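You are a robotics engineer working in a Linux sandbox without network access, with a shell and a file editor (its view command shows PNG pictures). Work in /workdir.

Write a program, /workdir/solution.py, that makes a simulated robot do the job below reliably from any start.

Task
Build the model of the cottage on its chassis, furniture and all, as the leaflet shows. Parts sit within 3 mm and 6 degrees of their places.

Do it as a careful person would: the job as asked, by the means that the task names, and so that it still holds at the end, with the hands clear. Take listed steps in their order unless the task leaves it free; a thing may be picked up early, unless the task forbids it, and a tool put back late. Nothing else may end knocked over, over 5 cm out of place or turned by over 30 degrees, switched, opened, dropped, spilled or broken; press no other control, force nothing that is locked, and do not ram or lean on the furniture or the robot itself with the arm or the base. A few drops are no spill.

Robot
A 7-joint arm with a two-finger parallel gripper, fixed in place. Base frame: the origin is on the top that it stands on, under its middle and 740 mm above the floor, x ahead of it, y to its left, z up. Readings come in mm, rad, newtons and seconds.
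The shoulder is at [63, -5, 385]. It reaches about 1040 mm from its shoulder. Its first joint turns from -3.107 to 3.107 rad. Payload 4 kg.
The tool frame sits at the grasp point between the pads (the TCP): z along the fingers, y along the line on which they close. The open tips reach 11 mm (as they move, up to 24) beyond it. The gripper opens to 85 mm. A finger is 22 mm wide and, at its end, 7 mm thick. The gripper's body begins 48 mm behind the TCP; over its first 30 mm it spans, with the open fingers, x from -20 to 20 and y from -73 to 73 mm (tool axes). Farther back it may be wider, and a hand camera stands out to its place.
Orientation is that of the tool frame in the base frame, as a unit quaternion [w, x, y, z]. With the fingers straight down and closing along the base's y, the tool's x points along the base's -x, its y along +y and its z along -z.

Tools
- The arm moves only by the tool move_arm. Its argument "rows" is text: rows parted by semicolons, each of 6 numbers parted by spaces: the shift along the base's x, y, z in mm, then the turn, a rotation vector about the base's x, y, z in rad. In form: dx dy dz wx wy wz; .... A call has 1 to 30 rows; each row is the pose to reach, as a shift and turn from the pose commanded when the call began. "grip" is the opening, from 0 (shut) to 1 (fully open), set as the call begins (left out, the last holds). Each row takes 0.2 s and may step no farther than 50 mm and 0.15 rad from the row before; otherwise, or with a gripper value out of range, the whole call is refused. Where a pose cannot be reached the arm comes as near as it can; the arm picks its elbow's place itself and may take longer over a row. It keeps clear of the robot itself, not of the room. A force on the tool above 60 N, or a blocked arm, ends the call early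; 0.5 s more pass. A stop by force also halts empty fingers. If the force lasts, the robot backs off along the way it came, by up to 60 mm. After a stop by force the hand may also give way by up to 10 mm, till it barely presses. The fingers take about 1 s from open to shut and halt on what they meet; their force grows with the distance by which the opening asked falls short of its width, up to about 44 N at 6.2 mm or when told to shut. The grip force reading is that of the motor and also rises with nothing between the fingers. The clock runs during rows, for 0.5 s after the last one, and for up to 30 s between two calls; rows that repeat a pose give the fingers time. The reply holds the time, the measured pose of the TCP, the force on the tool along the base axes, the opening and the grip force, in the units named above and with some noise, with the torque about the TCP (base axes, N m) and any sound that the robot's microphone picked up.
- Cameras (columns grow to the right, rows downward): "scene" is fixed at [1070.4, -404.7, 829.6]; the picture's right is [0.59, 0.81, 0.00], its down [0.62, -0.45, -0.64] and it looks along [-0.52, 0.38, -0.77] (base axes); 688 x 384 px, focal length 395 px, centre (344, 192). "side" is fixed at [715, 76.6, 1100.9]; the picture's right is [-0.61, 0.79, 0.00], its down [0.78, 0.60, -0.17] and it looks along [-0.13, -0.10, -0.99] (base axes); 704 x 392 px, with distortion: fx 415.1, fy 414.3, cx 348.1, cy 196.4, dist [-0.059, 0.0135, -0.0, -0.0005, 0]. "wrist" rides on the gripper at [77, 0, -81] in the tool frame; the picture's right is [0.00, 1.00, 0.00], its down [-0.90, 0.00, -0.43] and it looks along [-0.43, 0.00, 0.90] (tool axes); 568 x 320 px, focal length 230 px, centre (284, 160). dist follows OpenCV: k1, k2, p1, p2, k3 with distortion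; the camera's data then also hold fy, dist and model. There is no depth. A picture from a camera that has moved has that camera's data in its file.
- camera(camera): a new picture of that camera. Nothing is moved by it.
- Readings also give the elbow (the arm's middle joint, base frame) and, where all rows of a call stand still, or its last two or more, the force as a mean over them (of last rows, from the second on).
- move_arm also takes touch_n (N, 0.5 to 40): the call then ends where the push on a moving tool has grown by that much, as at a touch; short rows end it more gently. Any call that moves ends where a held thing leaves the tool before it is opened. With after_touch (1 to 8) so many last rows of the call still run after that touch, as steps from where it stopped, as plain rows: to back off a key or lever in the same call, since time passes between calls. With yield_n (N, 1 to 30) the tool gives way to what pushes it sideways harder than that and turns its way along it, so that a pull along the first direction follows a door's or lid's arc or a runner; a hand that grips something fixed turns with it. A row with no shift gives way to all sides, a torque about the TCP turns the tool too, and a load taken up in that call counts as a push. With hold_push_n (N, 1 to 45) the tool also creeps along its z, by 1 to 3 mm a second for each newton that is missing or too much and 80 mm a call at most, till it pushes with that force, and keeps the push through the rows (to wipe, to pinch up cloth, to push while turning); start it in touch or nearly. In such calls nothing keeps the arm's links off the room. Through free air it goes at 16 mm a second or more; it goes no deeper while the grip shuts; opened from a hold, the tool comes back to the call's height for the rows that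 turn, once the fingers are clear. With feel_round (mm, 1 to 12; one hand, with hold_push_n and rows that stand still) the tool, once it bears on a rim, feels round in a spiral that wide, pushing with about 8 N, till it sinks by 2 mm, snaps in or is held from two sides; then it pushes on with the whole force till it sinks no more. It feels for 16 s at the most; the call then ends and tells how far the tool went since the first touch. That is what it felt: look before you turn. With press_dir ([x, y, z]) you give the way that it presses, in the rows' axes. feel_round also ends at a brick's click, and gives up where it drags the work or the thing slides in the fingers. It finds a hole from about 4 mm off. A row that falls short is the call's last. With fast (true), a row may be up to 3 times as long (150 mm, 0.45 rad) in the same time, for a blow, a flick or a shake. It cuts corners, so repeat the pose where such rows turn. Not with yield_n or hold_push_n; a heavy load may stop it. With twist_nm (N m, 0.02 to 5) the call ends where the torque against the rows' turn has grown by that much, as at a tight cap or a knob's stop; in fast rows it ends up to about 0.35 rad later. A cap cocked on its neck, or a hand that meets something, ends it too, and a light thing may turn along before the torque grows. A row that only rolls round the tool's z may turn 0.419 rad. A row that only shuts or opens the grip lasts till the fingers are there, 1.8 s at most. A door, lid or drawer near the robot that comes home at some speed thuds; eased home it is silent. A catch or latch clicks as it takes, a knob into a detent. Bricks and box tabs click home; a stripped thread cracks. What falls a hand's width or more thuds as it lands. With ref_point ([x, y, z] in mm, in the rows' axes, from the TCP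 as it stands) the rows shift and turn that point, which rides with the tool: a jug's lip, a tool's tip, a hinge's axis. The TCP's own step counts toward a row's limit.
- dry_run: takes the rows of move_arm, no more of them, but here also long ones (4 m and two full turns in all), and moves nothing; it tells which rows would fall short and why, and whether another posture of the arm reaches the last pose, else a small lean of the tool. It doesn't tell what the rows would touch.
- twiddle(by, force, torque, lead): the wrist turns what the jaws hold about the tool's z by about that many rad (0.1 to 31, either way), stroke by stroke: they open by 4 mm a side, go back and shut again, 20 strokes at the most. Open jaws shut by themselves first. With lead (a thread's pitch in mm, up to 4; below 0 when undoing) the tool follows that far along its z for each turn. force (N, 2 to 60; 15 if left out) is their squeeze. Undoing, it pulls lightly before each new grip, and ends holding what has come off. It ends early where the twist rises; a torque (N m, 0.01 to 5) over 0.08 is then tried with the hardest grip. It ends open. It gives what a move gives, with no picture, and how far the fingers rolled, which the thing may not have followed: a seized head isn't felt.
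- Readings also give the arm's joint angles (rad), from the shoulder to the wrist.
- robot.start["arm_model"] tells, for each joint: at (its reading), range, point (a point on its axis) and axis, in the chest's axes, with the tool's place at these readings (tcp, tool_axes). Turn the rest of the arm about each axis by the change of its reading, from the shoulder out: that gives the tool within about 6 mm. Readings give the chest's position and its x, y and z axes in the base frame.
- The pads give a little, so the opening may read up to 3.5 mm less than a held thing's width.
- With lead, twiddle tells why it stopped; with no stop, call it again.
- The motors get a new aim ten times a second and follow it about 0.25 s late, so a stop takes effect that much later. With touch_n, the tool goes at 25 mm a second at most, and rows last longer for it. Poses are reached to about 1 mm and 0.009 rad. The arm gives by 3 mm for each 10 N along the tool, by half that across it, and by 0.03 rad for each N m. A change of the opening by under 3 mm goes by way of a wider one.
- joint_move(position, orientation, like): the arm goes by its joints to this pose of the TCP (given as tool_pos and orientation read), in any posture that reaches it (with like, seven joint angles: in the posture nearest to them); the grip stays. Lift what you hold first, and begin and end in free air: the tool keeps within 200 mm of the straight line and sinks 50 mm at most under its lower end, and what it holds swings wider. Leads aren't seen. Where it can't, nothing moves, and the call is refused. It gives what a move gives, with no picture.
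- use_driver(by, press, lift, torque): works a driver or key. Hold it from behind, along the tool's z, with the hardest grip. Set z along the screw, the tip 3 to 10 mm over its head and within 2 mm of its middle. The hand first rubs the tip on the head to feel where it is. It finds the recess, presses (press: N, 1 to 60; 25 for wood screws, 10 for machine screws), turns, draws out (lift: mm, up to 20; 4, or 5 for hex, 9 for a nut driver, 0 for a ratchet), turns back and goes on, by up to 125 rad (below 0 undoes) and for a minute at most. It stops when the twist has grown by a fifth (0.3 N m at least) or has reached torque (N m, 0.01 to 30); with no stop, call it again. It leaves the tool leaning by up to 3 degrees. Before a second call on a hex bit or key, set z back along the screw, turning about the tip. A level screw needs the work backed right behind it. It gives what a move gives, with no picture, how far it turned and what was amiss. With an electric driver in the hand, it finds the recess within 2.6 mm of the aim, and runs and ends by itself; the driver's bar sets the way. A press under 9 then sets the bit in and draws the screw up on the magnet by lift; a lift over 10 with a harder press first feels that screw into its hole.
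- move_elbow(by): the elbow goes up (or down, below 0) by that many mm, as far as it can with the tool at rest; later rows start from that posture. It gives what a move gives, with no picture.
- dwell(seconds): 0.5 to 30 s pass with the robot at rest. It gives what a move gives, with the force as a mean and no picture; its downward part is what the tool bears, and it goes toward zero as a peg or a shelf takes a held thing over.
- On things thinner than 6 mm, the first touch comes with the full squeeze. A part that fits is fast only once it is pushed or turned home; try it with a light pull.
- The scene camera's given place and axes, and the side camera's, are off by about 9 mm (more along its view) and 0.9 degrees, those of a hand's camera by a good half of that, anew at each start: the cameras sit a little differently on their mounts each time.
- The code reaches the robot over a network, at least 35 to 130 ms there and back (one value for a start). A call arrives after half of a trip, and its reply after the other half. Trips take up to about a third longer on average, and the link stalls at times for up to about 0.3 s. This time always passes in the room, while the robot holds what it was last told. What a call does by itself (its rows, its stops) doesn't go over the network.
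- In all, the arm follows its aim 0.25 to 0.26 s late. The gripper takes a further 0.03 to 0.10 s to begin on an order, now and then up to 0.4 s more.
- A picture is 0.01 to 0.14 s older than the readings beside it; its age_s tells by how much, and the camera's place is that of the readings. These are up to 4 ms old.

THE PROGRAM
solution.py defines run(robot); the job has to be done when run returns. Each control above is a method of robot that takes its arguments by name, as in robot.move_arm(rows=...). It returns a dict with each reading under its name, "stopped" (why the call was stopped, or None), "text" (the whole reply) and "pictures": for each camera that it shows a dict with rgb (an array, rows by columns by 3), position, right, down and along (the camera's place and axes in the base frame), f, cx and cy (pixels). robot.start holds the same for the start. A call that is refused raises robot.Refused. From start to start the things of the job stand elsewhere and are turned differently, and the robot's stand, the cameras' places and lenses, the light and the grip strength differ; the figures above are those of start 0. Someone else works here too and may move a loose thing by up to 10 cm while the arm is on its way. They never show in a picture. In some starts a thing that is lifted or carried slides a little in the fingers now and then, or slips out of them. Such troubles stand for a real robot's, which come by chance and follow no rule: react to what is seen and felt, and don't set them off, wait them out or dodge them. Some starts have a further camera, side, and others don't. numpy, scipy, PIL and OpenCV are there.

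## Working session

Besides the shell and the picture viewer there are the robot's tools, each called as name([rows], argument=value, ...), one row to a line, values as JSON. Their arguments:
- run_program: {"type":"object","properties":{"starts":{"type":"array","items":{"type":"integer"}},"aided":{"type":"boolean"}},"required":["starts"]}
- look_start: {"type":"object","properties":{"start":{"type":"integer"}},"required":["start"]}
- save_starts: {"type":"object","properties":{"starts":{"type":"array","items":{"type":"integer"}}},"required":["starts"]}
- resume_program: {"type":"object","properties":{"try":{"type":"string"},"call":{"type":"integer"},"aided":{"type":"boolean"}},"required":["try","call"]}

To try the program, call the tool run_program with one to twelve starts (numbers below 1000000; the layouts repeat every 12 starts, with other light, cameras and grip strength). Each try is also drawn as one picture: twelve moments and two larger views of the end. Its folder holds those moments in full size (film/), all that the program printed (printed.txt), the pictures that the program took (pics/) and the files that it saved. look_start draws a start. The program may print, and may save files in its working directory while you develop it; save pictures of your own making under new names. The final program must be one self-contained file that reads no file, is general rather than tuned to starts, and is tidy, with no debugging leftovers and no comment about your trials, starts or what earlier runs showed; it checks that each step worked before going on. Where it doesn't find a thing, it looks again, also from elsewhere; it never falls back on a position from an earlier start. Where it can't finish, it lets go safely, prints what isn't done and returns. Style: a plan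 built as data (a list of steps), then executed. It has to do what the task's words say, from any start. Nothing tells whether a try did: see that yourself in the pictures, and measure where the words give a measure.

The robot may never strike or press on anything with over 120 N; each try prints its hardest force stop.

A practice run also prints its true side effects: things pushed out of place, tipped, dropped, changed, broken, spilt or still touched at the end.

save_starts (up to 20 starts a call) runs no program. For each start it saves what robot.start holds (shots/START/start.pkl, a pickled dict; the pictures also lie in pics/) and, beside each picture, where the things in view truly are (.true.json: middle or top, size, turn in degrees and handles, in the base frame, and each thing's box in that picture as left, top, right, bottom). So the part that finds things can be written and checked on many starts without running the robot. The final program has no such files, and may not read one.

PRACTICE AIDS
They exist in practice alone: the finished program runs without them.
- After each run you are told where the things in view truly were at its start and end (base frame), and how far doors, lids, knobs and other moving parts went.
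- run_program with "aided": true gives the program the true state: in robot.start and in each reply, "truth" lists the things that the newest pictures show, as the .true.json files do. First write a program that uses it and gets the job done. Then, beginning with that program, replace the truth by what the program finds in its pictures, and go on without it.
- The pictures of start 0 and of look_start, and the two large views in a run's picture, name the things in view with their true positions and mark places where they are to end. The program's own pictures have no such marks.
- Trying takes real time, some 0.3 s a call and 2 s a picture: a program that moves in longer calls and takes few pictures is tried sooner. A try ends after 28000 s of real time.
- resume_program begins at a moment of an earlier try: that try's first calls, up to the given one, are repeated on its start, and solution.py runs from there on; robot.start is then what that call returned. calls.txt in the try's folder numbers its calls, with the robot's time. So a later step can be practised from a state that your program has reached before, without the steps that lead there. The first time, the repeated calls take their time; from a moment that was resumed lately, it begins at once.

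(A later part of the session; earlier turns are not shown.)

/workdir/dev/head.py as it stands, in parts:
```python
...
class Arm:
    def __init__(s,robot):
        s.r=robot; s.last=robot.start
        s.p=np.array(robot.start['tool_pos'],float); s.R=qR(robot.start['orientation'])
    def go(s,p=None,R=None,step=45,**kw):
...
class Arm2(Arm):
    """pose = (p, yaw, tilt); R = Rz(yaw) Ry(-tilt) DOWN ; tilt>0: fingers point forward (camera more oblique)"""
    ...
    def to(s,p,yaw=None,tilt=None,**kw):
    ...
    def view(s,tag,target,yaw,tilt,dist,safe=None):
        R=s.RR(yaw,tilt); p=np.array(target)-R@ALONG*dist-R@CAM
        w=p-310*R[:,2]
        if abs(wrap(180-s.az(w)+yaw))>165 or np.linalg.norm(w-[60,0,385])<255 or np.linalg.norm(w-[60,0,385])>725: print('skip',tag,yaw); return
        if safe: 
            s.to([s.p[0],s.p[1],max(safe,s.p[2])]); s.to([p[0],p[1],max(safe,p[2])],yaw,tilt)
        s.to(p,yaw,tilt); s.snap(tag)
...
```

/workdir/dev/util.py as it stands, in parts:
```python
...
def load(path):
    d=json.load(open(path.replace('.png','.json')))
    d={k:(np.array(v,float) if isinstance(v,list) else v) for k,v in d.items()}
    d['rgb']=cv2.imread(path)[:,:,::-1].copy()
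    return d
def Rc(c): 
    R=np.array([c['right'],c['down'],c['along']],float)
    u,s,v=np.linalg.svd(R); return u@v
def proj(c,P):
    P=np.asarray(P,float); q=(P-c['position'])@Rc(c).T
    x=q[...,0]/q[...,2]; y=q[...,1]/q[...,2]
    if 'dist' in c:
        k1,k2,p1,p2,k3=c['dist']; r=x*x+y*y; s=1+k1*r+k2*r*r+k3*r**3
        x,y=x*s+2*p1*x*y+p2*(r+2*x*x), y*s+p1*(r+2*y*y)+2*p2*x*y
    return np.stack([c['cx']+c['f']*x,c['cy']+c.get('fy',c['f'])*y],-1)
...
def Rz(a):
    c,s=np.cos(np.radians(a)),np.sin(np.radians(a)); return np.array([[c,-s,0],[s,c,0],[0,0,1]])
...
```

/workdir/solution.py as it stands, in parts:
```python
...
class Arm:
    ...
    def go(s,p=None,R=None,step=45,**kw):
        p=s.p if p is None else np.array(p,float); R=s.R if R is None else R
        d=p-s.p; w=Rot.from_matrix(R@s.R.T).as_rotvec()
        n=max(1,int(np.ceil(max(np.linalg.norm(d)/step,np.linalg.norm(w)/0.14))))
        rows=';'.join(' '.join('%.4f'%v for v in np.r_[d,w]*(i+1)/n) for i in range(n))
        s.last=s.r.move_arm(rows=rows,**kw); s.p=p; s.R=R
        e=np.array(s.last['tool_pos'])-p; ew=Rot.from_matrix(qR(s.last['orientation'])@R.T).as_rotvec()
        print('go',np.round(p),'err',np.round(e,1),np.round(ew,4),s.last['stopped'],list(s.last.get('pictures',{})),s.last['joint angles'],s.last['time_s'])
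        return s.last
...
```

View /tmp/a.png

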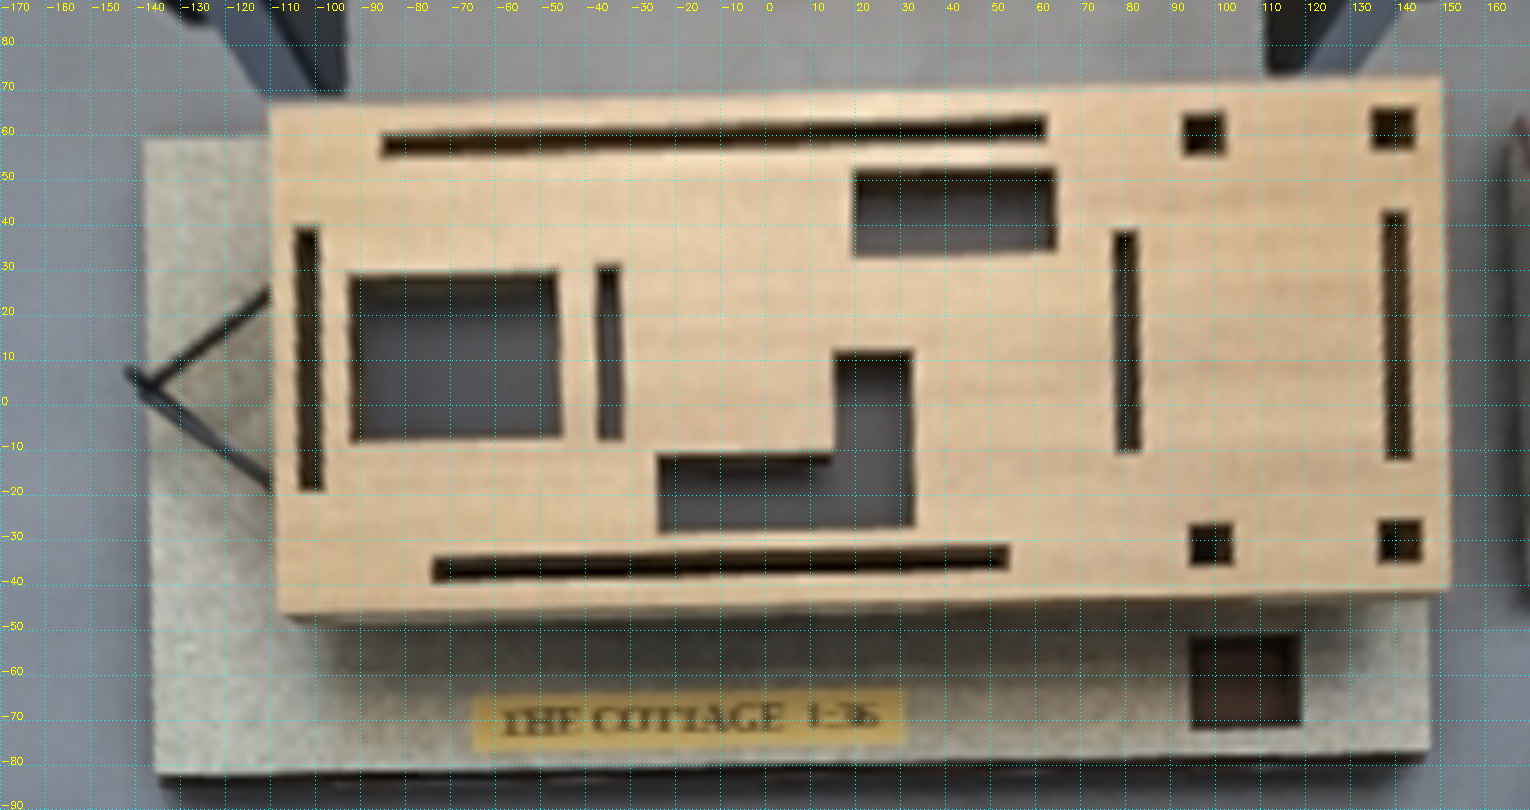

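View /tmp/b.png

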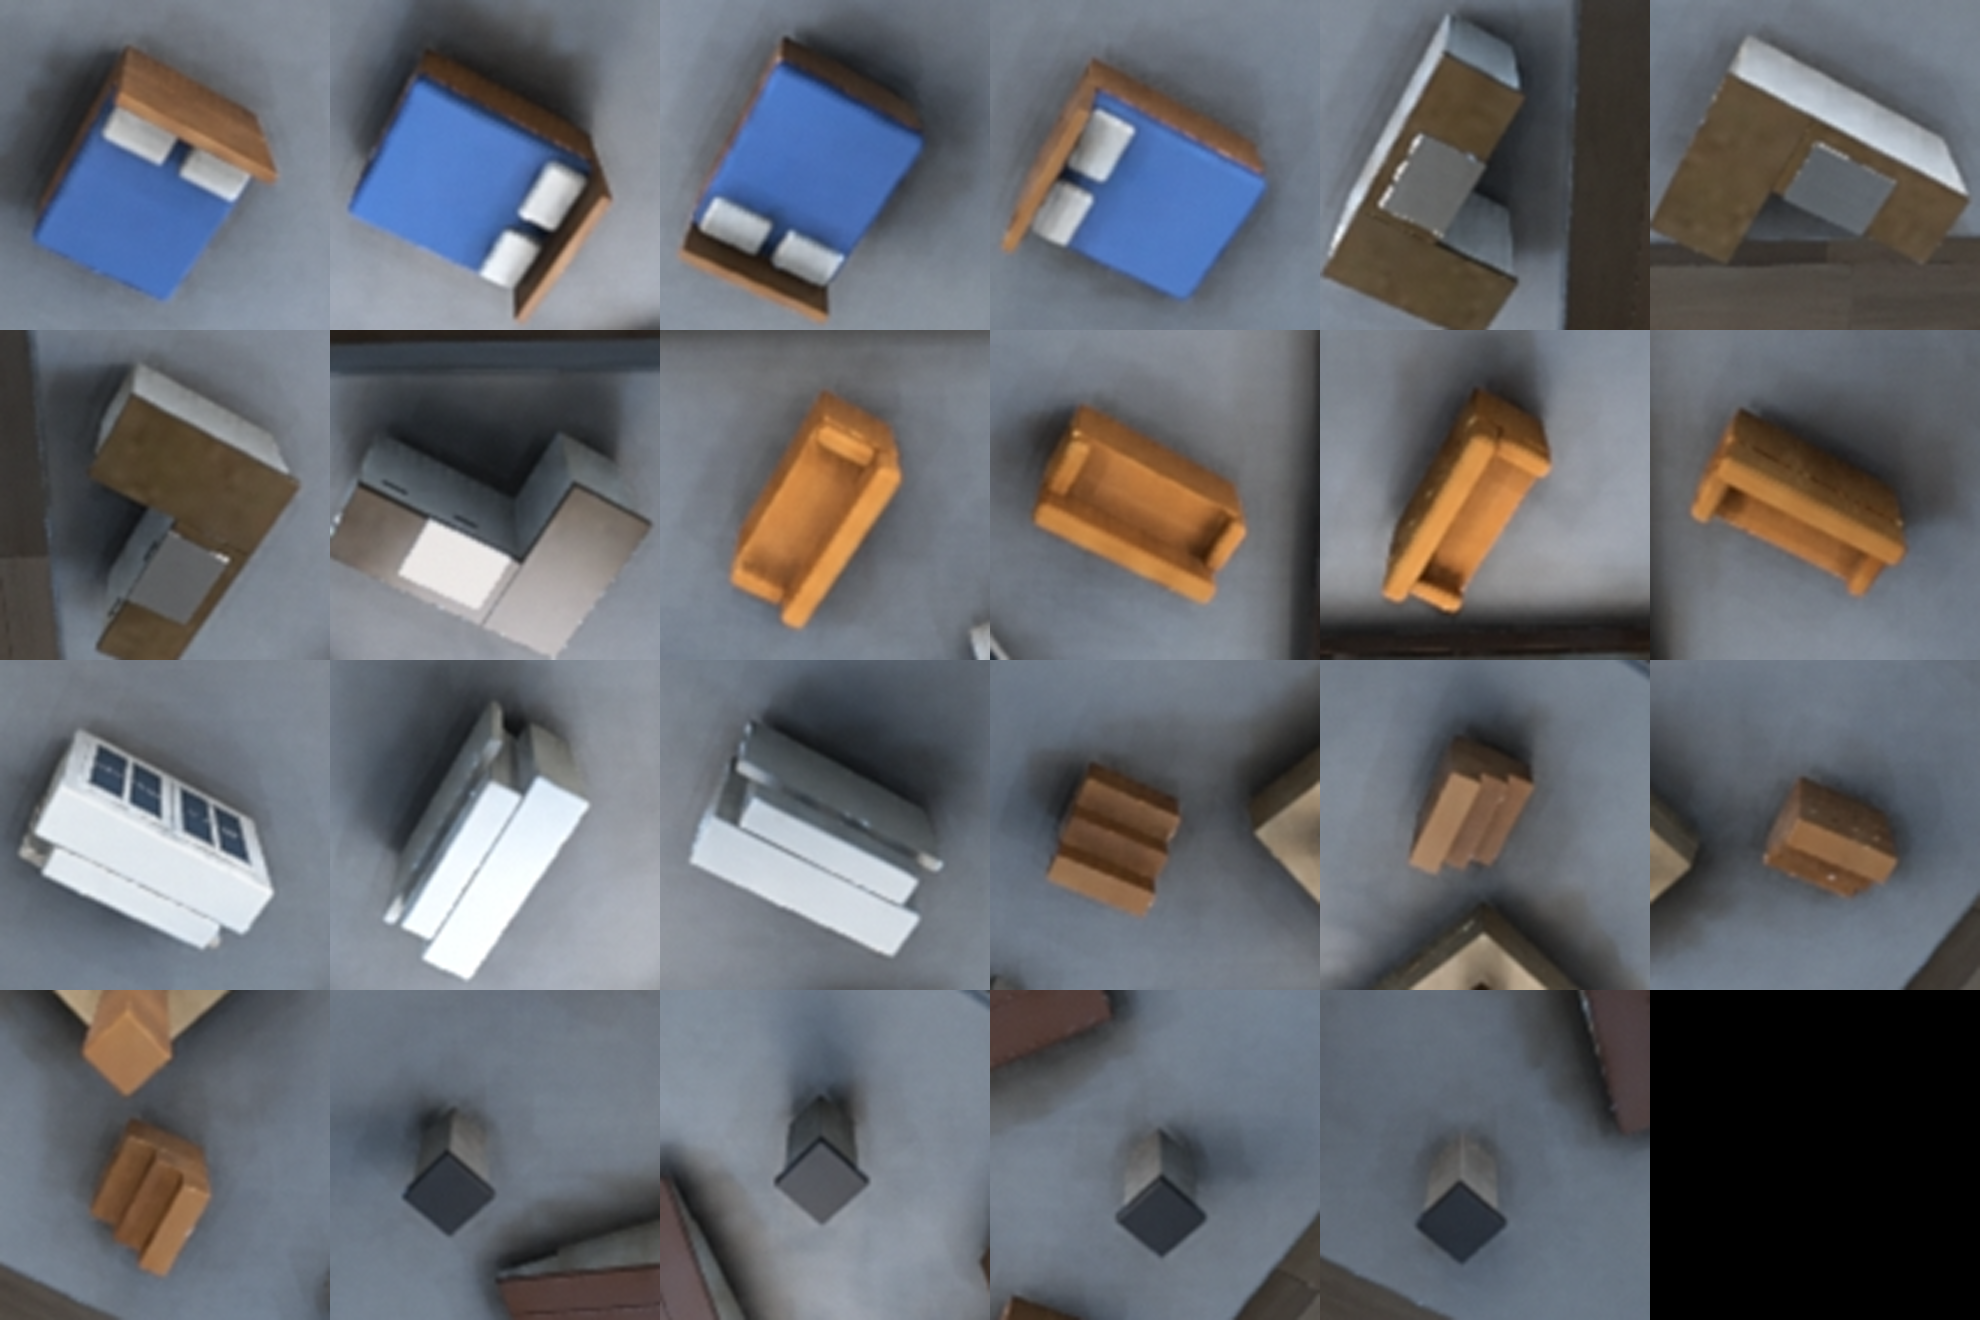

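```bash
cd /workdir/dev; cat > deckfit.py <<'E'
from util import *
from scipy.optimize import least_squares
from scipy.spatial.transform import Rotation as Rot
from scipy.ndimage import map_coordinates
import sys
L=pickle.load(open('../runs/006_start2/log.pkl','rb'))[:12]
# px rects read off the rectified picture (x0,x1,y0,y1)
raw={'deck':(-109,150.5,-44.2,69.8),'long':(-85,62,57,62.5),'notched':(-74,54,-38,-32.3),'end':(-104,-98.5,-19,39.5),'part':(-37.5,-32,-7.5,31),
'entr':(77.7,83,-10,39),'rail':(137.5,143,-12,43),'bed':(-92.5,-45.5,-7.5,29.5),'sofa':(19.5,64.5,33.5,52.5),'kA':(-24,33,-27.7,-11),'kB':(15.3,33,-27,12),
'p1':(93,102,55.7,64.7),'p2':(135,144,57,66),'p3':(94.5,103.5,-35.3,-26.3),'p4':(136.5,145.5,-34.5,-25.5)}
G={}
for k,(a,b,c,d) in raw.items():
    m=Rz(-1.25)@np.array([(a+b)/2-20.8,(c+d)/2-12.7,0]); G[k]=np.array([m[0],m[1],b-a,d-c])*1.02
names=list(G)
def segs(g):
    S=[]
    for k,(x,y,w,h) in zip(names,g):
        if k=='kB': continue
        if k=='kA':
            X,Y,W,H=g[names.index('kB')]
            P=[(x-w/2,y-h/2),(x+w/2,y-h/2),(x+w/2,Y+H/2),(X-W/2,Y+H/2),(X-W/2,y+h/2),(x-w/2,y+h/2)]
        else: P=[(x-w/2,y-h/2),(x+w/2,y-h/2),(x+w/2,y+h/2),(x-w/2,y+h/2)]
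        if k!='deck': P=P[::-1]
        S+=[(P[i],P[(i+1)%len(P)]) for i in range(len(P))]
    return np.array(S)
g0=np.array([G[k] for k in names]); S0=segs(g0)
idx=[];tt=[]
for i,(a,b) in enumerate(S0):
    l=np.linalg.norm(b-a); n=max(1,int((l-4)/3))
    for t in (np.linspace(2.5,l-2.5,n)/l if n>1 else [.5]): idx.append(i);tt.append(t)
idx=np.array(idx);tt=np.array(tt)
def pts(g,pose):
    S=segs(g); a=S[idx,0];b=S[idx,1]; p=a+(b-a)*tt[:,None]; t=(b-a)/np.linalg.norm(b-a,axis=1)[:,None]
    R=Rz(pose[2]); return np.c_[p,np.zeros(len(p))]@R.T+[pose[0],pose[1],pose[3]], np.c_[t,np.zeros(len(p))]@R.T
MODE=sys.argv[1]
def cam(l,k):
    c=dict(l); R=Rc(l); p=l['position']
    if MODE=='tool':
        q=l['orientation']; T=Rot.from_quat([q[1],q[2],q[3],q[0]]).as_matrix()
        p=l['tool_pos']+T@[77,0,-82]; a=np.radians(25.5)
        R=np.array([[0,1,0],[-np.cos(a),0,-np.sin(a)],[-np.sin(a),0,np.cos(a)]])@T.T
    c['position']=p+R.T@k[:3]; R=Rot.from_rotvec(k[3:6]/100).as_matrix()@R
    c['right'],c['down'],c['along']=R; c['f']=l['f']*(1+k[6]/100); c['dist']=[k[7]/100,0,0,0,0]; c['cx']=l['cx']+k[9]; c['cy']=l['cy']+k[10]
    return c
def finger(uv): return (uv[:,1]>200)&(np.abs(uv[:,0]-284)>68)
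def search(l,c,P,T,r):
    uv=proj(c,P); t=proj(c,P+T*.5)-uv; t/=np.linalg.norm(t,axis=1)[:,None]; n=np.c_[-t[:,1],t[:,0]]
    s=np.arange(-r-1,r+1.01,.25); im=l['rgb'][:,:,0].astype(float)
    q=uv[:,None]+s[None,:,None]*n[:,None]-0.5
    pr=sum(map_coordinates(im,[q[...,1]+e*t[:,None,1],q[...,0]+e*t[:,None,0]],order=1,mode='nearest') for e in (-1,0,1))/3
    d=pr[:,:-8]-pr[:,8:]; s=s[4:-4]
    j=d.argmax(1); ok=(j>0)&(j<len(s)-1); j=np.clip(j,1,len(s)-2); i=np.arange(len(j))
    w=np.clip(d-0.6*d[i,j][:,None],0,None)*(np.abs(s[None]-s[j][:,None])<1.6)
    off=(w*s).sum(1)/(w.sum(1)+1e-9)
    ok&=(d[i,j]>25)&(uv>4).all(1)&(uv<[564,316]).all(1)&~finger(uv)
    return uv+off[:,None]*n,n,ok
pose=np.array([435,-80,0,0.])+np.r_[(Rz(137)@[20.8,12.7,0])[:2],138,46]; k=np.zeros(11); g=g0.copy()
for it,r in enumerate([8,6,4,3,2,2,2]):
    P,T=pts(g,pose); M=[search(l,cam(l,k),P,T,r) for l in L]
    geo=it>=3
    def res(x):
        gg=x[15:].reshape(-1,4) if geo else g
        P,T=pts(gg,x[:4]); out=[]
        for l,(q,n,ok) in zip(L,M): out.append(((proj(cam(l,x[4:15]),P)-q)*n).sum(1)[ok]+x[12])
        out.append(x[4:10]*.02); out.append(x[10:15]*(.01 if geo else 100)*np.array([1,1,1,1,1]))
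        if geo: out+= [gg[0,:2]*100,(gg-g0).ravel()*.01]
        return np.concatenate(out)
    x=least_squares(res,np.r_[pose,k,g.ravel() if geo else []],loss='soft_l1',f_scale=.3 if r<5 else 1.).x
    pose,k=x[:4],x[4:15]
    if geo: g=x[15:].reshape(-1,4)
    e=res(x); print(it,np.round(pose,2),np.round(k,2),np.round(np.median(np.abs(e)),3),len(e))
for n,v in zip(names,g): print(n,np.round(v,2))
P,T=pts(g,pose)
for l,(q,n,ok) in zip(L,M):
    def r2(d):
        c=cam(l,k); c['position']=c['position']+d; return ((proj(c,P)-q)*n).sum(1)[ok]+k[8]
    d=least_squares(r2,np.zeros(3),loss='soft_l1',f_scale=.3).x
    print(np.round(d,2),np.round(np.median(np.abs(r2(0*d))),3),np.round(np.median(np.abs(r2(d))),3),ok.sum())
pickle.dump((k,pose,dict(zip(names,g))),open('deck_%s.pkl'%MODE,'wb'))
E
time python3 deckfit.py cam; python3 deckfit.py tool | grep -v '^[a-z]' | tail -13
```

```text
0 [412.36 -74.74 137.38  46.3 ] [-0.25 -0.6  -4.62 -0.11 -0.48 -1.39  0.    0.   -0.24 -0.01  0.  ] 0.728 4587
1 [414.52 -74.69 137.35  45.43] [ 1.2  -2.43 -4.66 -0.05 -0.5  -1.45 -0.    0.01 -0.24 -0.    0.  ] 0.564 4395
2 [416.93 -74.59 137.33  43.5 ] [ 2.87 -4.76 -3.74 -0.08 -0.46 -1.51 -0.01  0.03 -0.15 -0.    0.  ] 0.419 4701
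3 [417.63 -74.84 137.3   45.59] [ 3.63 -4.22 -4.15  0.07 -0.34 -1.46 -0.11  0.04  0.37  0.24  0.27] 0.181 5982
4 [417.63 -74.84 137.29  45.93] [ 3.64 -4.2  -4.56  0.12 -0.34 -1.47 -0.04  0.06  0.38  0.26  0.27] 0.171 5975
5 [417.63 -74.85 137.29  45.99] [ 3.64 -4.2  -4.64  0.12 -0.34 -1.47 -0.04  0.06  0.39  0.26  0.26] 0.167 5958
6 [417.63 -74.85 137.29  45.99] [ 3.64 -4.2  -4.65  0.12 -0.34 -1.47 -0.03  0.06  0.39  0.26  0.26] 0.167 5956
deck [  0.     0.   262.46 113.64]
long [-31.53  47.93 150.35   6.4 ]
notched [-31.53 -47.95 130.42   6.54]
end [-1.2341e+02  7.0000e-02  6.5600e+00  6.0500e+01]
part [-5.554e+01  5.000e-02  6.560e+00  4.041e+01]
entr [ 6.038e+01 -1.000e-02  6.560e+00  5.051e+01]
rail [1.2041e+02 7.0000e-02 6.5900e+00 5.6490e+01]
bed [-9.048e+01  3.000e-02  4.851e+01  3.839e+01]
sofa [22.45 29.92 46.51 20.59]
kA [-16.46 -32.    58.73  18.5 ]
kB [  3.32 -20.52  17.89  39.86]
p1 [78.4  46.05 10.47 10.62]
p2 [120.41  46.03  10.33  10.59]
p3 [ 78.38 -45.97  10.53  10.4 ]
p4 [120.37 -45.91  10.44  10.52]
[ 0.04  0.   -0.29] 0.135 0.112 713
[ 0.12 -0.14 -0.  ] 0.136 0.093 669
[0.1  0.01 0.55] 0.161 0.117 677
[ 0.2  -0.12 -0.18] 0.206 0.138 673
[ 0.1   0.12 -0.12] 0.213 0.12 390
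[-0.23 -0.24  0.04] 0.368 0.086 513
[-0.02  0.15 -0.07] 0.225 0.108 418
[-0.11  0.02 -0.11] 0.138 0.096 330
[-0.01  0.04  0.05] 0.126 0.125 470
[0.08 0.1  0.05] 0.156 0.119 319
[-0.03  0.28 -0.48] 0.227 0.114 319
[-0.13 -0.    0.12] 0.183 0.116 392
6 [416.97 -75.02 137.35  45.93] [ 3.68 -4.25 -4.25 -0.12 -0.28 -1.26 -0.24 -0.01  0.4   0.07 -0.37] 0.148 5949
[ 0.11 -0.05  0.01] 0.128 0.117 713
[ 0.26 -0.39  0.01] 0.252 0.108 668
[-0.1  -0.15 -0.13] 0.158 0.108 683
[-0.03 -0.01  0.02] 0.147 0.135 674
[-0.    0.    0.21] 0.145 0.107 389
[-0.11  0.1  -0.08] 0.138 0.089 508
[-0.02  0.09  0.07] 0.127 0.099 414
[0.04 0.03 0.01] 0.115 0.104 330
[ 0.15  0.13 -0.2 ] 0.205 0.126 465
[-0.11 -0.17 -0.1 ] 0.217 0.134 324
[-0.01 -0.07  0.08] 0.127 0.103 318
[ 0.08 -0.05  0.2 ] 0.142 0.113 390
real	0m19.272s
user	0m26.852s
sys	0m0.359s
```

```bash
cd /workdir
cat dev/head.py > solution.py; cat >> solution.py <<'E'
def run(robot):
    a=Arm2(robot)
    T={t['name']:t for t in robot.start['truth']}
    ch=T['model chassis']; c=np.array(ch['centre']); cy=ch['yaw']; X=Rz(cy)[:,0]; Y=Rz(cy)[:,1]
    a.to([c[0],c[1],330])
    for yaw,t,d in [(0,0,230),(90,0,230),(180,0,230),(180,-15,170),(90,20,200),(0,10,190)]:
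        a.view('chassis',[c[0],c[1],46],cy+yaw,t,d)
    rc=np.array([308,-636,50])
    a.to([300,-560,200])
    for yaw,t,d in [(0,-20,230),(90,-10,230),(180,0,230),(270,0,250),(225,15,230),(135,10,230),(90,25,250),(270,20,300)]:
        a.view('rack',rc,92+yaw,t,d,safe=200)
    a.to([360,-300,200])
    for yaw,t,d in [(0,0,200),(90,0,200),(180,0,200),(135,20,220)]:
        a.view('posts',[377,-71,60],90+yaw,t,d,safe=200)
    for yaw,t,d in [(90,20,190),(45,25,200),(135,25,200),(0,30,200),(180,30,200),(90,45,280)]:
        a.view('roof',[233,3,30],92+yaw,t,d,safe=200)
    for yaw,t,d in [(0,0,170),(90,0,170),(180,0,170),(60,40,190),(150,40,190)]:
        a.view('porch roof',[416,52,15],90+yaw,t,d,safe=200)
    for yaw,t,d in [(30,40,160),(120,40,160),(210,40,160)]:
        a.view('steps',[523,56,15],90+yaw,t,d,safe=200)
    for yaw,t,d in [(30,40,165),(120,40,165),(210,40,165)]:
        a.view('chimney',[453,-337,18],90+yaw,t,d,safe=200)
    for yaw,t,d in [(90,40,170),(180,40,170)]:
        a.view('window',[449,-271,18],90+yaw,t,d,safe=200)
    a.to([400,-200,200])
E
```

```text
(no output)
```

run_program(starts=[3], aided=true)

```text
start 3: the program crashed; ended at 75 s after 43 calls; force stops 0; side effects: none; picture: runs/007_start3/film.png
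truly, at the start (base frame, mm): model chassis middle [307.0, -317.0, 23.0], turned 90.0 degrees; long wall middle [225.0, -639.0, 48.0], turned 92.0 degrees; notched wall middle [280.0, -637.0, 48.0], turned 92.0 degrees; end wall middle [337.0, -691.0, 48.0], turned 92.0 degrees; entrance wall middle [333.0, -577.0, 48.0], turned 92.0 degrees; partition wall middle [392.0, -689.0, 44.0], turned 92.0 degrees; porch railing middle [388.0, -575.0, 28.0], turned 92.0 degrees; outset window middle [449.0, -271.0, 19.0], turned -154.0 degrees; model bed middle [475.0, -543.0, 18.0], turned -85.0 degrees; model kitchen middle [171.0, -370.0, 18.0], turned 85.0 degrees; model sofa middle [488.0, -82.0, 17.0], turned -117.0 degrees; porch post middle [399.0, -93.0, 47.0], turned 90.0 degrees; porch post middle [355.0, -93.0, 47.0], turned 90.0 degrees; porch post middle [399.0, -49.0, 47.0], turned 90.0 degrees; porch post middle [355.0, -49.0, 47.0], turned 90.0 degrees; main roof middle [233.0, 3.0, 27.0], turned 92.0 degrees
truly, at the end (base frame, mm): model chassis middle [307.0, -317.0, 23.0], turned 90.0 degrees; long wall middle [225.0, -639.0, 48.0], turned 92.0 degrees; notched wall middle [280.0, -637.0, 48.0], turned 92.0 degrees; end wall middle [337.0, -691.0, 48.0], turned 92.0 degrees; entrance wall middle [333.0, -577.0, 48.0], turned 92.0 degrees; partition wall middle [392.0, -689.0, 44.0], turned 92.0 degrees; porch railing middle [388.0, -575.0, 28.0], turned 92.0 degrees; outset window middle [449.0, -271.0, 19.0], turned -154.0 degrees; model bed middle [475.0, -543.0, 18.0], turned -85.0 degrees; model kitchen middle [171.0, -370.0, 18.0], turned 85.0 degrees; model sofa middle [488.0, -82.0, 17.0], turned -117.0 degrees; porch post middle [399.0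, -93.0, 47.0], turned 90.0 degrees; porch post middle [355.0, -93.0, 47.0], turned 90.0 degrees; porch post middle [399.0, -49.0, 47.0], turned 90.0 degrees; porch post middle [355.0, -49.0, 47.0], turned 90.0 degrees; main roof middle [233.0, 3.0, 27.0], turned 92.0 degrees
0.001] [-1.262, 1.077, -0.056, 0.757, 0.049, 1.307, -1.883]
to [ 278. -637.  200.] -358 0 err [ 0.3 -0.2 -0.4] [ 0.    -0.002 -0.001] [-1.262, 1.07, -0.056, 0.754, 0.049, 1.318, -1.883]
to [ 269. -599.  200.] -403 15 err [-0.6  0.  -0.3] [ 0.     0.001 -0.002] [-1.302, 0.808, 0.005, 1.36, -0.202, 0.759, -2.456]
to [ 269. -599.  167.] -403 15 err [-0.3  0.4 -0.7] [ 0.     0.001 -0.002] [-1.302, 0.857, 0.003, 1.384, -0.22, 0.688, -2.433]
to [ 269. -599.  200.] -403 15 err [-0.   0.7  0.1] [-0.     0.001  0.   ] [-1.292, 0.806, 0.021, 1.361, -0.22, 0.761, -2.443]
to [ 338. -604.  200.] -133 10 err [ 0.2  0.4 -0.2] [0.006 0.001 0.001] [-1.283, 1.07, -0.604, 0.916, 0.724, 1.286, 1.566]
to [ 338. -604.  171.] -133 10 err [ 0.1  0.5 -1. ] [0.006 0.001 0.001] [-1.283, 1.101, -0.588, 0.946, 0.735, 1.229, 1.545]
skip rack 182
to [ 338. -604.  200.] -133 10 err [-0.5  1.  -0.8] [-0.001 -0.005 -0.   ] [-1.283, 1.063, -0.593, 0.934, 0.717, 1.269, 1.56]
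SHORT time_s: 75.2
tool_pos: [272.0, -617.6, 204.1]
orientation: [-0.055, 0.883, -0.452, -0.111]
ft_force: [-0.4, 0.2, -0.5]
moment: [-0.02, -0.01, 0.0]
grip_width: 85.3
grip_force: 0.0
joint angles: [-1.189, 1.386, 1.035, 0.035, -0.955, 1.976, 0.293]
elbow: [206.4, -386.5, 455.1]
out of reach, approached as far as the arm can: row 14 (row 14: joint 4 at its end (1 is at the shoulder); short by 3.0 mm and 0.07 rad)
joints allow a turn about the tool's z of: [3.316, -2.618]
chest position: [-0.1, 0.1, 384.7]
chest axes: [[1.0, 0.0, 0.0], [0.0, 1.0, 0.0], [0.0, 0.0, 1.0]]
Traceback (most recent call last):
  File "solution.py", line 76, in run
    a.view('rack',rc,92+yaw,t,d,safe=200)
    ~~~~~~^^^^^^^^^^^^^^^^^^^^^^^^^^^^^^^
  File "solution.py", line 60, in view
    s.to([s.p[0],s.p[1],max(safe,s.p[2])]); s.to([p[0],p[1],max(safe,p[2])],yaw,tilt)
                                            ~~~~^^^^^^^^^^^^^^^^^^^^^^^^^^^^^^^^^^^^^
  File "solution.py", line 48, in to
    s.last=s.r.move_arm(rows=rows,**kw); s.p,s.R=c[-1]
           ~~~~~~~~~~~~^^^^^^^^^^^^^^^^
Refused: row 1 steps farther than a row can; nothing moved
```

```bash
cd /workdir; mkdir -p src; cat > src/s1_math.py <<'E'
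import itertools
from dataclasses import dataclass, field

import cv2
import numpy as np
from scipy.ndimage import maximum_filter
from scipy.spatial import ConvexHull
from scipy.spatial.transform import Rotation


class Trouble(Exception):
    """A step did not work out; the message says how."""


# ---------------------------------------------------------------- poses (4 x 4, mm)

def pose(xyz=(0, 0, 0), rot=None):
    T = np.eye(4)
    T[:3, 3] = xyz
    if rot is not None:
        T[:3, :3] = rot
    return T


def rotation(vector):
    return cv2.Rodrigues(np.asarray(vector, float))[0]


def rotvec(R):
    return Rotation.from_matrix(R[:3, :3]).as_rotvec()


def about(axis, degrees):
    return rotation(np.eye(3)["xyz".index(axis)] * np.radians(degrees))


def flat(x, y, z=0.0, yaw=0.0):
    return pose((x, y, z), about("z", yaw))


def inverse(T):
    return pose(-T[:3, :3].T @ T[:3, 3], T[:3, :3].T)


def apply(T, points):
    return np.asarray(points, float) @ T[:3, :3].T + T[:3, 3]


def shifted(T, by):
    return pose(T[:3, 3] + by, T[:3, :3])


def raised(T, by):
    return shifted(T, (0, 0, by))


def at_height(T, z):
    return raised(T, z - T[2, 3])


def nudge(six):
    return pose(six[:3], rotation(six[3:]))


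def yaw_of(T):
    return np.degrees(np.arctan2(T[1, 0], T[0, 0]))


def wrap(degrees):
    return (degrees + 180) % 360 - 180


def gap(A, B):
    """Distance (mm) and angle (degrees) between two poses."""
    return np.linalg.norm(A[:3, 3] - B[:3, 3]), np.degrees(np.linalg.norm(rotvec(A[:3, :3] @ B[:3, :3].T)))


def unit(v):
    return v / (np.linalg.norm(v, axis=-1, keepdims=True) + 1e-12)


E
cat > dev/arm0.py <<'E'
DOWN = np.diag([-1.0, 1.0, -1.0])
MOUNT = pose((77, 0, -82), about("y", -25.45) @ about("z", 90))


def tool_pose(reply):
    w, x, y, z = reply["orientation"]
    return pose(reply["tool_pos"], Rotation.from_quat([x, y, z, w]).as_matrix())


class Arm:
    def __init__(self, robot):
        self.robot = robot
        self.reply = robot.start
        self.aim = tool_pose(robot.start)
        model = robot.start["arm_model"]
        points = np.array(model["point"]) + robot.start["chest position"]
        self.shoulder = np.r_[points[0, :2], points[1, 2]]
        self.upper = np.linalg.norm(points[3] - points[1])
        self.fore = np.linalg.norm(points[5] - points[3])
        self.hand = np.linalg.norm(np.subtract(model["tcp"], model["point"][5]))

    @property
    def now(self):
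        return tool_pose(self.reply)

    def polar(self, T):
        wrist = T[:3, 3] - self.hand * T[:3, 2] - self.shoulder
        azimuth = np.degrees(np.arctan2(wrist[1], wrist[0]))
        R = about("z", -azimuth) @ T[:3, :3]
        axis = np.cross([0, 0, -1], R[:, 2])
        lean = unit(axis) * np.arccos(np.clip(-R[2, 2], -1, 1))
        roll = wrap(180 + yaw_of(rotation(-lean) @ R @ DOWN))
        return np.array([azimuth, np.hypot(*wrist[:2]), T[2, 3], lean[0], lean[1], roll])

    def unpolar(self, v):
        R = about("z", v[0]) @ rotation([v[3], v[4], 0]) @ about("z", v[5] - 180) @ DOWN
        p = self.shoulder + about("z", v[0])[:, 0] * v[1] + self.hand * R[:, 2]
        return pose((p[0], p[1], v[2]), R)

    def reaches(self, T):
        d = np.linalg.norm(T[:3, 3] - self.hand * T[:3, 2] - self.shoulder)
        return 258 < d < 720 and abs(self.polar(T)[5]) < 165

    def swing(self, A, B):
        a, b = self.polar(A), self.polar(B)
        fine = [self.unpolar(a + (b - a) * t) for t in np.linspace(0, 1, 21)]
        worst = np.max([gap(p, q) for p, q in zip(fine, fine[1:])], axis=0) * 20
        n = int(np.ceil(max(worst[0] / 40, worst[1] / 7.5, 1)))
        return [self.unpolar(a + (b - a) * t) for t in np.arange(1, n + 1) / n]

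    def line(self, A, B, step=40.0):
        mm, degrees = gap(A, B)
        n = int(np.ceil(max(mm / step, degrees / 7.5, 1)))
        turn = rotvec(B[:3, :3] @ A[:3, :3].T)
        return [pose(A[:3, 3] + (B[:3, 3] - A[:3, 3]) * t, rotation(turn * t) @ A[:3, :3]) for t in np.arange(1, n + 1) / n]

    def rows(self, poses):
        return ";".join(" ".join(f"{v:.5f}" for v in np.r_[T[:3, 3] - self.aim[:3, 3], rotvec(T[:3, :3] @ self.aim[:3, :3].T)]) for T in poses)

    def follow(self, poses, **options):
        for i in range(0, len(poses), 24):
            part = poses[i:i + 24]
            self.reply = self.robot.move_arm(rows=self.rows(part), **options)
            self.aim = part[-1]
            if self.reply["stopped"] or "out of reach" in self.reply["text"]:
                print('SHORT', self.reply['text'])
                self.aim = self.now
                return False
        return True

    def travel(self, T, safe):
        a = at_height(self.aim, max(safe, self.aim[2, 3])); b = at_height(T, max(safe, T[2, 3]))
        return self.follow(self.line(self.aim, a) + self.swing(a, b) + self.line(b, T) + [T] * 2)

    def err(self, T):
        n = self.now
        return np.r_[n[:3, 3] - T[:3, 3], 1000 * rotvec(n[:3, :3] @ T[:3, :3].T)]

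import pickle
LOG = []
def snap(arm, tag, cam='wrist'):
    r = arm.robot.camera(camera=cam); c = r['pictures'][cam]
    LOG.append(dict(c, tag=tag, cam=cam, tool_pos=np.array(arm.reply['tool_pos']), orientation=arm.reply['orientation'], grip=arm.reply['grip_width'], truth=r.get('truth')))
    pickle.dump(LOG, open('log.pkl', 'wb'))
def view(arm, tag, target, yaw, tilt, dist, safe=180):
    R = about('z', yaw) @ about('y', -tilt) @ DOWN
    T = pose(np.array(target) - R @ MOUNT[:3, 2] * dist - R @ MOUNT[:3, 3], R)
    if not arm.reaches(T): print('skip', tag, yaw); return
    arm.travel(T, safe); snap(arm, tag)
    print(tag, yaw, np.round(arm.err(T), 1), arm.reply['joint angles'], np.round(arm.polar(T)[[0,1,5]]))
E
cat src/s1_math.py dev/arm0.py > solution.py; cat >> solution.py <<'E'
def run(robot):
    a=Arm(robot)
    np.set_printoptions(suppress=True,linewidth=200)
    T={t['name']:t for t in robot.start['truth']}
    ch=T['model chassis']; c=np.array(ch['centre']); cy=ch['yaw']
    print(MOUNT)
    for yaw,t,d in [(0,0,230),(90,0,230),(180,0,230),(180,-15,170),(90,20,200)]:
        view(a,'chassis',[c[0],c[1],46],cy+yaw,t,d,safe=150)
    # accuracy test
    G=pose([340,-300,130],about('z',150)@DOWN); a.travel(G,150)
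    for k in range(3):
        for i in range(4):
            e=a.err(G); print('corr',k,i,np.round(e,2),a.reply['ft_force'],a.reply['time_s'])
            N=pose(a.aim[:3,3]-e[:3],rotation(-e[3:]/1000)@a.aim[:3,:3]); a.follow([N,N])
        G=raised(G,-15); a.follow(a.line(a.aim,raised(a.aim,-15),3))
    for i in range(3):
        a.reply=robot.dwell(seconds=1); print('dwell',np.round(a.err(G),2),a.reply['ft_force'],a.reply['moment'])
    for i in range(8):
        a.follow([shifted(a.aim,(0.15,0,0))]); print('creep',np.round(a.err(G),2))
    for i in range(8):
        a.follow([shifted(a.aim,(-0.15,0,0))]); print('creep',np.round(a.err(G),2))
    r=robot.dry_run(rows=a.rows([raised(a.aim,100),pose([220,0,50],a.aim[:3,:3])])); print(r)
    r=robot.dry_run(rows=a.rows([raised(a.aim,100)])); print(r)
    rc=np.array([308,-636,50])
    for yaw,t,d in [(0,-20,230),(90,-10,230),(135,10,230),(180,0,230),(270,0,250),(225,15,230),(270,20,300)]:
        view(a,'rack',rc,92+yaw,t,d)
    for yaw,t,d in [(0,0,200),(90,0,200),(180,0,200),(135,20,220)]:
        view(a,'posts',[377,-71,60],90+yaw,t,d)
    for yaw,t,d in [(90,20,190),(45,25,200),(135,25,200),(0,30,200),(180,30,200),(90,45,280)]:
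        view(a,'roof',[233,3,30],92+yaw,t,d)
    for yaw,t,d in [(0,0,170),(90,0,170),(180,0,170),(60,40,190),(150,40,190)]:
        view(a,'porch roof',[416,52,15],90+yaw,t,d)
    for yaw,t,d in [(30,40,160),(120,40,160),(210,40,160)]:
        view(a,'steps',[523,56,15],90+yaw,t,d)
    for yaw,t,d in [(30,40,165),(120,40,165),(210,40,165)]:
        view(a,'chimney',[453,-337,18],90+yaw,t,d)
    for yaw,t,d in [(90,40,170),(180,40,170)]:
        view(a,'window',[449,-271,18],90+yaw,t,d)
    for g,yaw in [(1,135),(0.3,135),(0.3,225)]:
        G=pose([520,-450,200],about('z',yaw)@DOWN); a.travel(G,200); a.follow([G]*6,grip=g)
        snap(a,'hand','scene'); snap(a,'hand')
E
```

```text
(no output)
```

run_program(starts=[3], aided=true)

```text
start 3: the program ran to its end; ended at 213 s after 125 calls; force stops 0; side effects: none; picture: runs/008_start3/film.png
truly, at the start (base frame, mm): model chassis middle [307.0, -317.0, 23.0], turned 90.0 degrees; long wall middle [225.0, -639.0, 48.0], turned 92.0 degrees; notched wall middle [280.0, -637.0, 48.0], turned 92.0 degrees; end wall middle [337.0, -691.0, 48.0], turned 92.0 degrees; entrance wall middle [333.0, -577.0, 48.0], turned 92.0 degrees; partition wall middle [392.0, -689.0, 44.0], turned 92.0 degrees; porch railing middle [388.0, -575.0, 28.0], turned 92.0 degrees; outset window middle [449.0, -271.0, 19.0], turned -154.0 degrees; model bed middle [475.0, -543.0, 18.0], turned -85.0 degrees; model kitchen middle [171.0, -370.0, 18.0], turned 85.0 degrees; model sofa middle [488.0, -82.0, 17.0], turned -117.0 degrees; porch post middle [399.0, -93.0, 47.0], turned 90.0 degrees; porch post middle [355.0, -93.0, 47.0], turned 90.0 degrees; porch post middle [399.0, -49.0, 47.0], turned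 90.0 degrees; porch post middle [355.0, -49.0, 47.0], turned 90.0 degrees; main roof middle [233.0, 3.0, 27.0], turned 92.0 degrees
truly, at the end (base frame, mm): model chassis middle [307.0, -317.0, 23.0], turned 90.0 degrees; long wall middle [225.0, -639.0, 48.0], turned 92.0 degrees; notched wall middle [280.0, -637.0, 48.0], turned 92.0 degrees; end wall middle [337.0, -691.0, 48.0], turned 92.0 degrees; entrance wall middle [333.0, -577.0, 48.0], turned 92.0 degrees; partition wall middle [392.0, -689.0, 44.0], turned 92.0 degrees; porch railing middle [388.0, -575.0, 28.0], turned 92.0 degrees; outset window middle [449.0, -271.0, 19.0], turned -154.0 degrees; model bed middle [475.0, -543.0, 18.0], turned -85.0 degrees; model kitchen middle [171.0, -370.0, 18.0], turned 85.0 degrees; model sofa middle [488.0, -82.0, 17.0], turned -117.0 degrees; porch post middle [399.0, -93.0, 47.0], turned 90.0 degrees; porch post middle [355.0, -93.0, 47.0], turned 90.0 degrees; porch post middle [399.0, -49.0, 47.0], turned 90.0 degrees; porch post middle [355.0, -49.0, 47.0], turned 90.0 degrees; main roof middle [233.0, 3.0, 27.0], turned 92.0 degrees
-1.564] [-87. 644. -91.]
posts 90 [ 0.5  0.3  0.2 -2.8  0.   0. ] [-0.534, 0.532, -0.382, 2.218, 0.443, 0.461, -1.772] [-14. 327. -76.]
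posts 180 [ 0.7  0.1  0.  -2.   2.  -2. ] [-0.791, 0.67, -0.808, 2.185, 0.852, 0.642, -0.642] [-12. 334.  12.]
posts 270 [-0.3 -0.6 -0.3 -1.4 -1.4  2.8] [-0.965, 0.878, -1.178, 2.22, 1.138, 0.902, 0.614] [-11. 323. 101.]
posts 225 [-0.6  0.6 -0.3  3.3  4.7 -0.9] [-0.443, 0.874, -0.862, 1.864, 0.848, 1.196, -0.079] [  6. 434.  39.]
roof 182 [ 0.1  1.3 -1.3 -2.   0.6 -0. ] [-0.456, 0.819, -0.675, 2.285, 0.735, 0.691, -0.792] [  1. 314.   1.]
roof 137 [-0.4  2.1  0.5  0.2  7.7  0.5] [-0.805, 0.82, -0.606, 2.243, 0.403, 0.637, -0.857] [-22. 328. -21.]
roof 227 [-0.9 -0.2 -0.8  2.3 -0.4 -3.3] [-0.143, 0.915, -0.815, 2.25, 0.927, 0.955, -0.607] [ 24. 326.  23.]
roof 92 [-0.6  1.  -0.8 -0.  -0.6  0.1] [-1.246, 0.845, -0.524, 2.417, 0.113, 0.361, -0.852] [-49. 276. -39.]
roof 272 [ 1.  -0.3  0.7 -0.   2.6 -3.4] [0.305, 0.995, -0.857, 2.417, 1.171, 1.068, -0.621] [ 52. 271.  40.]
roof 182 [-0.1 -0.6  0.2 -2.5 -1.4  0.8] [-0.307, 1.155, -0.616, 1.475, 0.431, 1.485, -0.419] [  2. 543.   0.]
porch roof 90 [-0.7  1.5 -1.6  1.4  1.4  0. ] [0.075, 0.737, -0.108, 2.152, 0.271, 0.267, -1.988] [  9. 360. -99.]
porch roof 180 [-1.7  1.1  0.6 -2.   0.   0. ] [-0.134, 0.77, -0.393, 2.162, 0.845, 0.367, -0.967] [  8. 356.  -8.]
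porch roof 270 [ 0.8  0.6  0.9  2.8 -0.  -1.4] [-0.442, 0.949, -0.848, 2.135, 1.246, 0.696, 0.271] [  8. 359.  82.]
porch roof 150 [-0.2 -0.4 -0.9  1.4  1.3 -0.1] [-0.4, 1.234, -0.538, 1.278, 0.199, 1.36, -0.602] [ -8. 587. -22.]
porch roof 240 [-1.7  2.2 -1.4 -2.8 -0.  -1.3] [0.182, 1.237, -0.656, 1.395, 0.845, 1.522, -0.072] [ 30. 560.  30.]
steps 120 [ 1.3  1.1 -0.2  0.2 -0.7  1.5] [-0.496, 1.271, -0.532, 1.215, 0.0, 1.203, -0.853] [-14. 598. -46.]
steps 210 [-1.2  0.9 -0.1  1.  -0.7 -0.8] [0.098, 1.447, -0.569, 0.695, 0.658, 1.813, 0.03] [ 15. 687.  15.]
steps 300 [-1.6 -0.1 -2.3  1.7  0.4  3. ] [0.22, 1.152, -0.634, 1.878, 1.522, 1.271, 0.216] [ 37. 432.  83.]
skip chimney 120
chimney 210 [ 0.6  1.3 -0.4 -2.6  3.  -1.8] [-0.524, 1.306, -0.429, 1.016, 0.894, 1.534, 0.452] [-20. 637.  50.]
chimney 300 [-0.7  1.4  1.6  1.4 -0.2  2.1] [-0.853, 1.082, -0.541, 2.297, 2.396, 1.108, 0.37] [-26. 304. 146.]
window 180 [-0.5  0.4 -0.4 -0.  -2.1  0. ] [-0.508, 1.4, -0.349, 0.709, 0.557, 1.756, 0.229] [-23. 687.  23.]
window 270 [ 0.4 -1.3 -0.  -1.7 -0.8  1.8] [-0.379, 1.037, -0.424, 2.021, 1.614, 1.049, 0.204] [ -4. 390.  94.]
```

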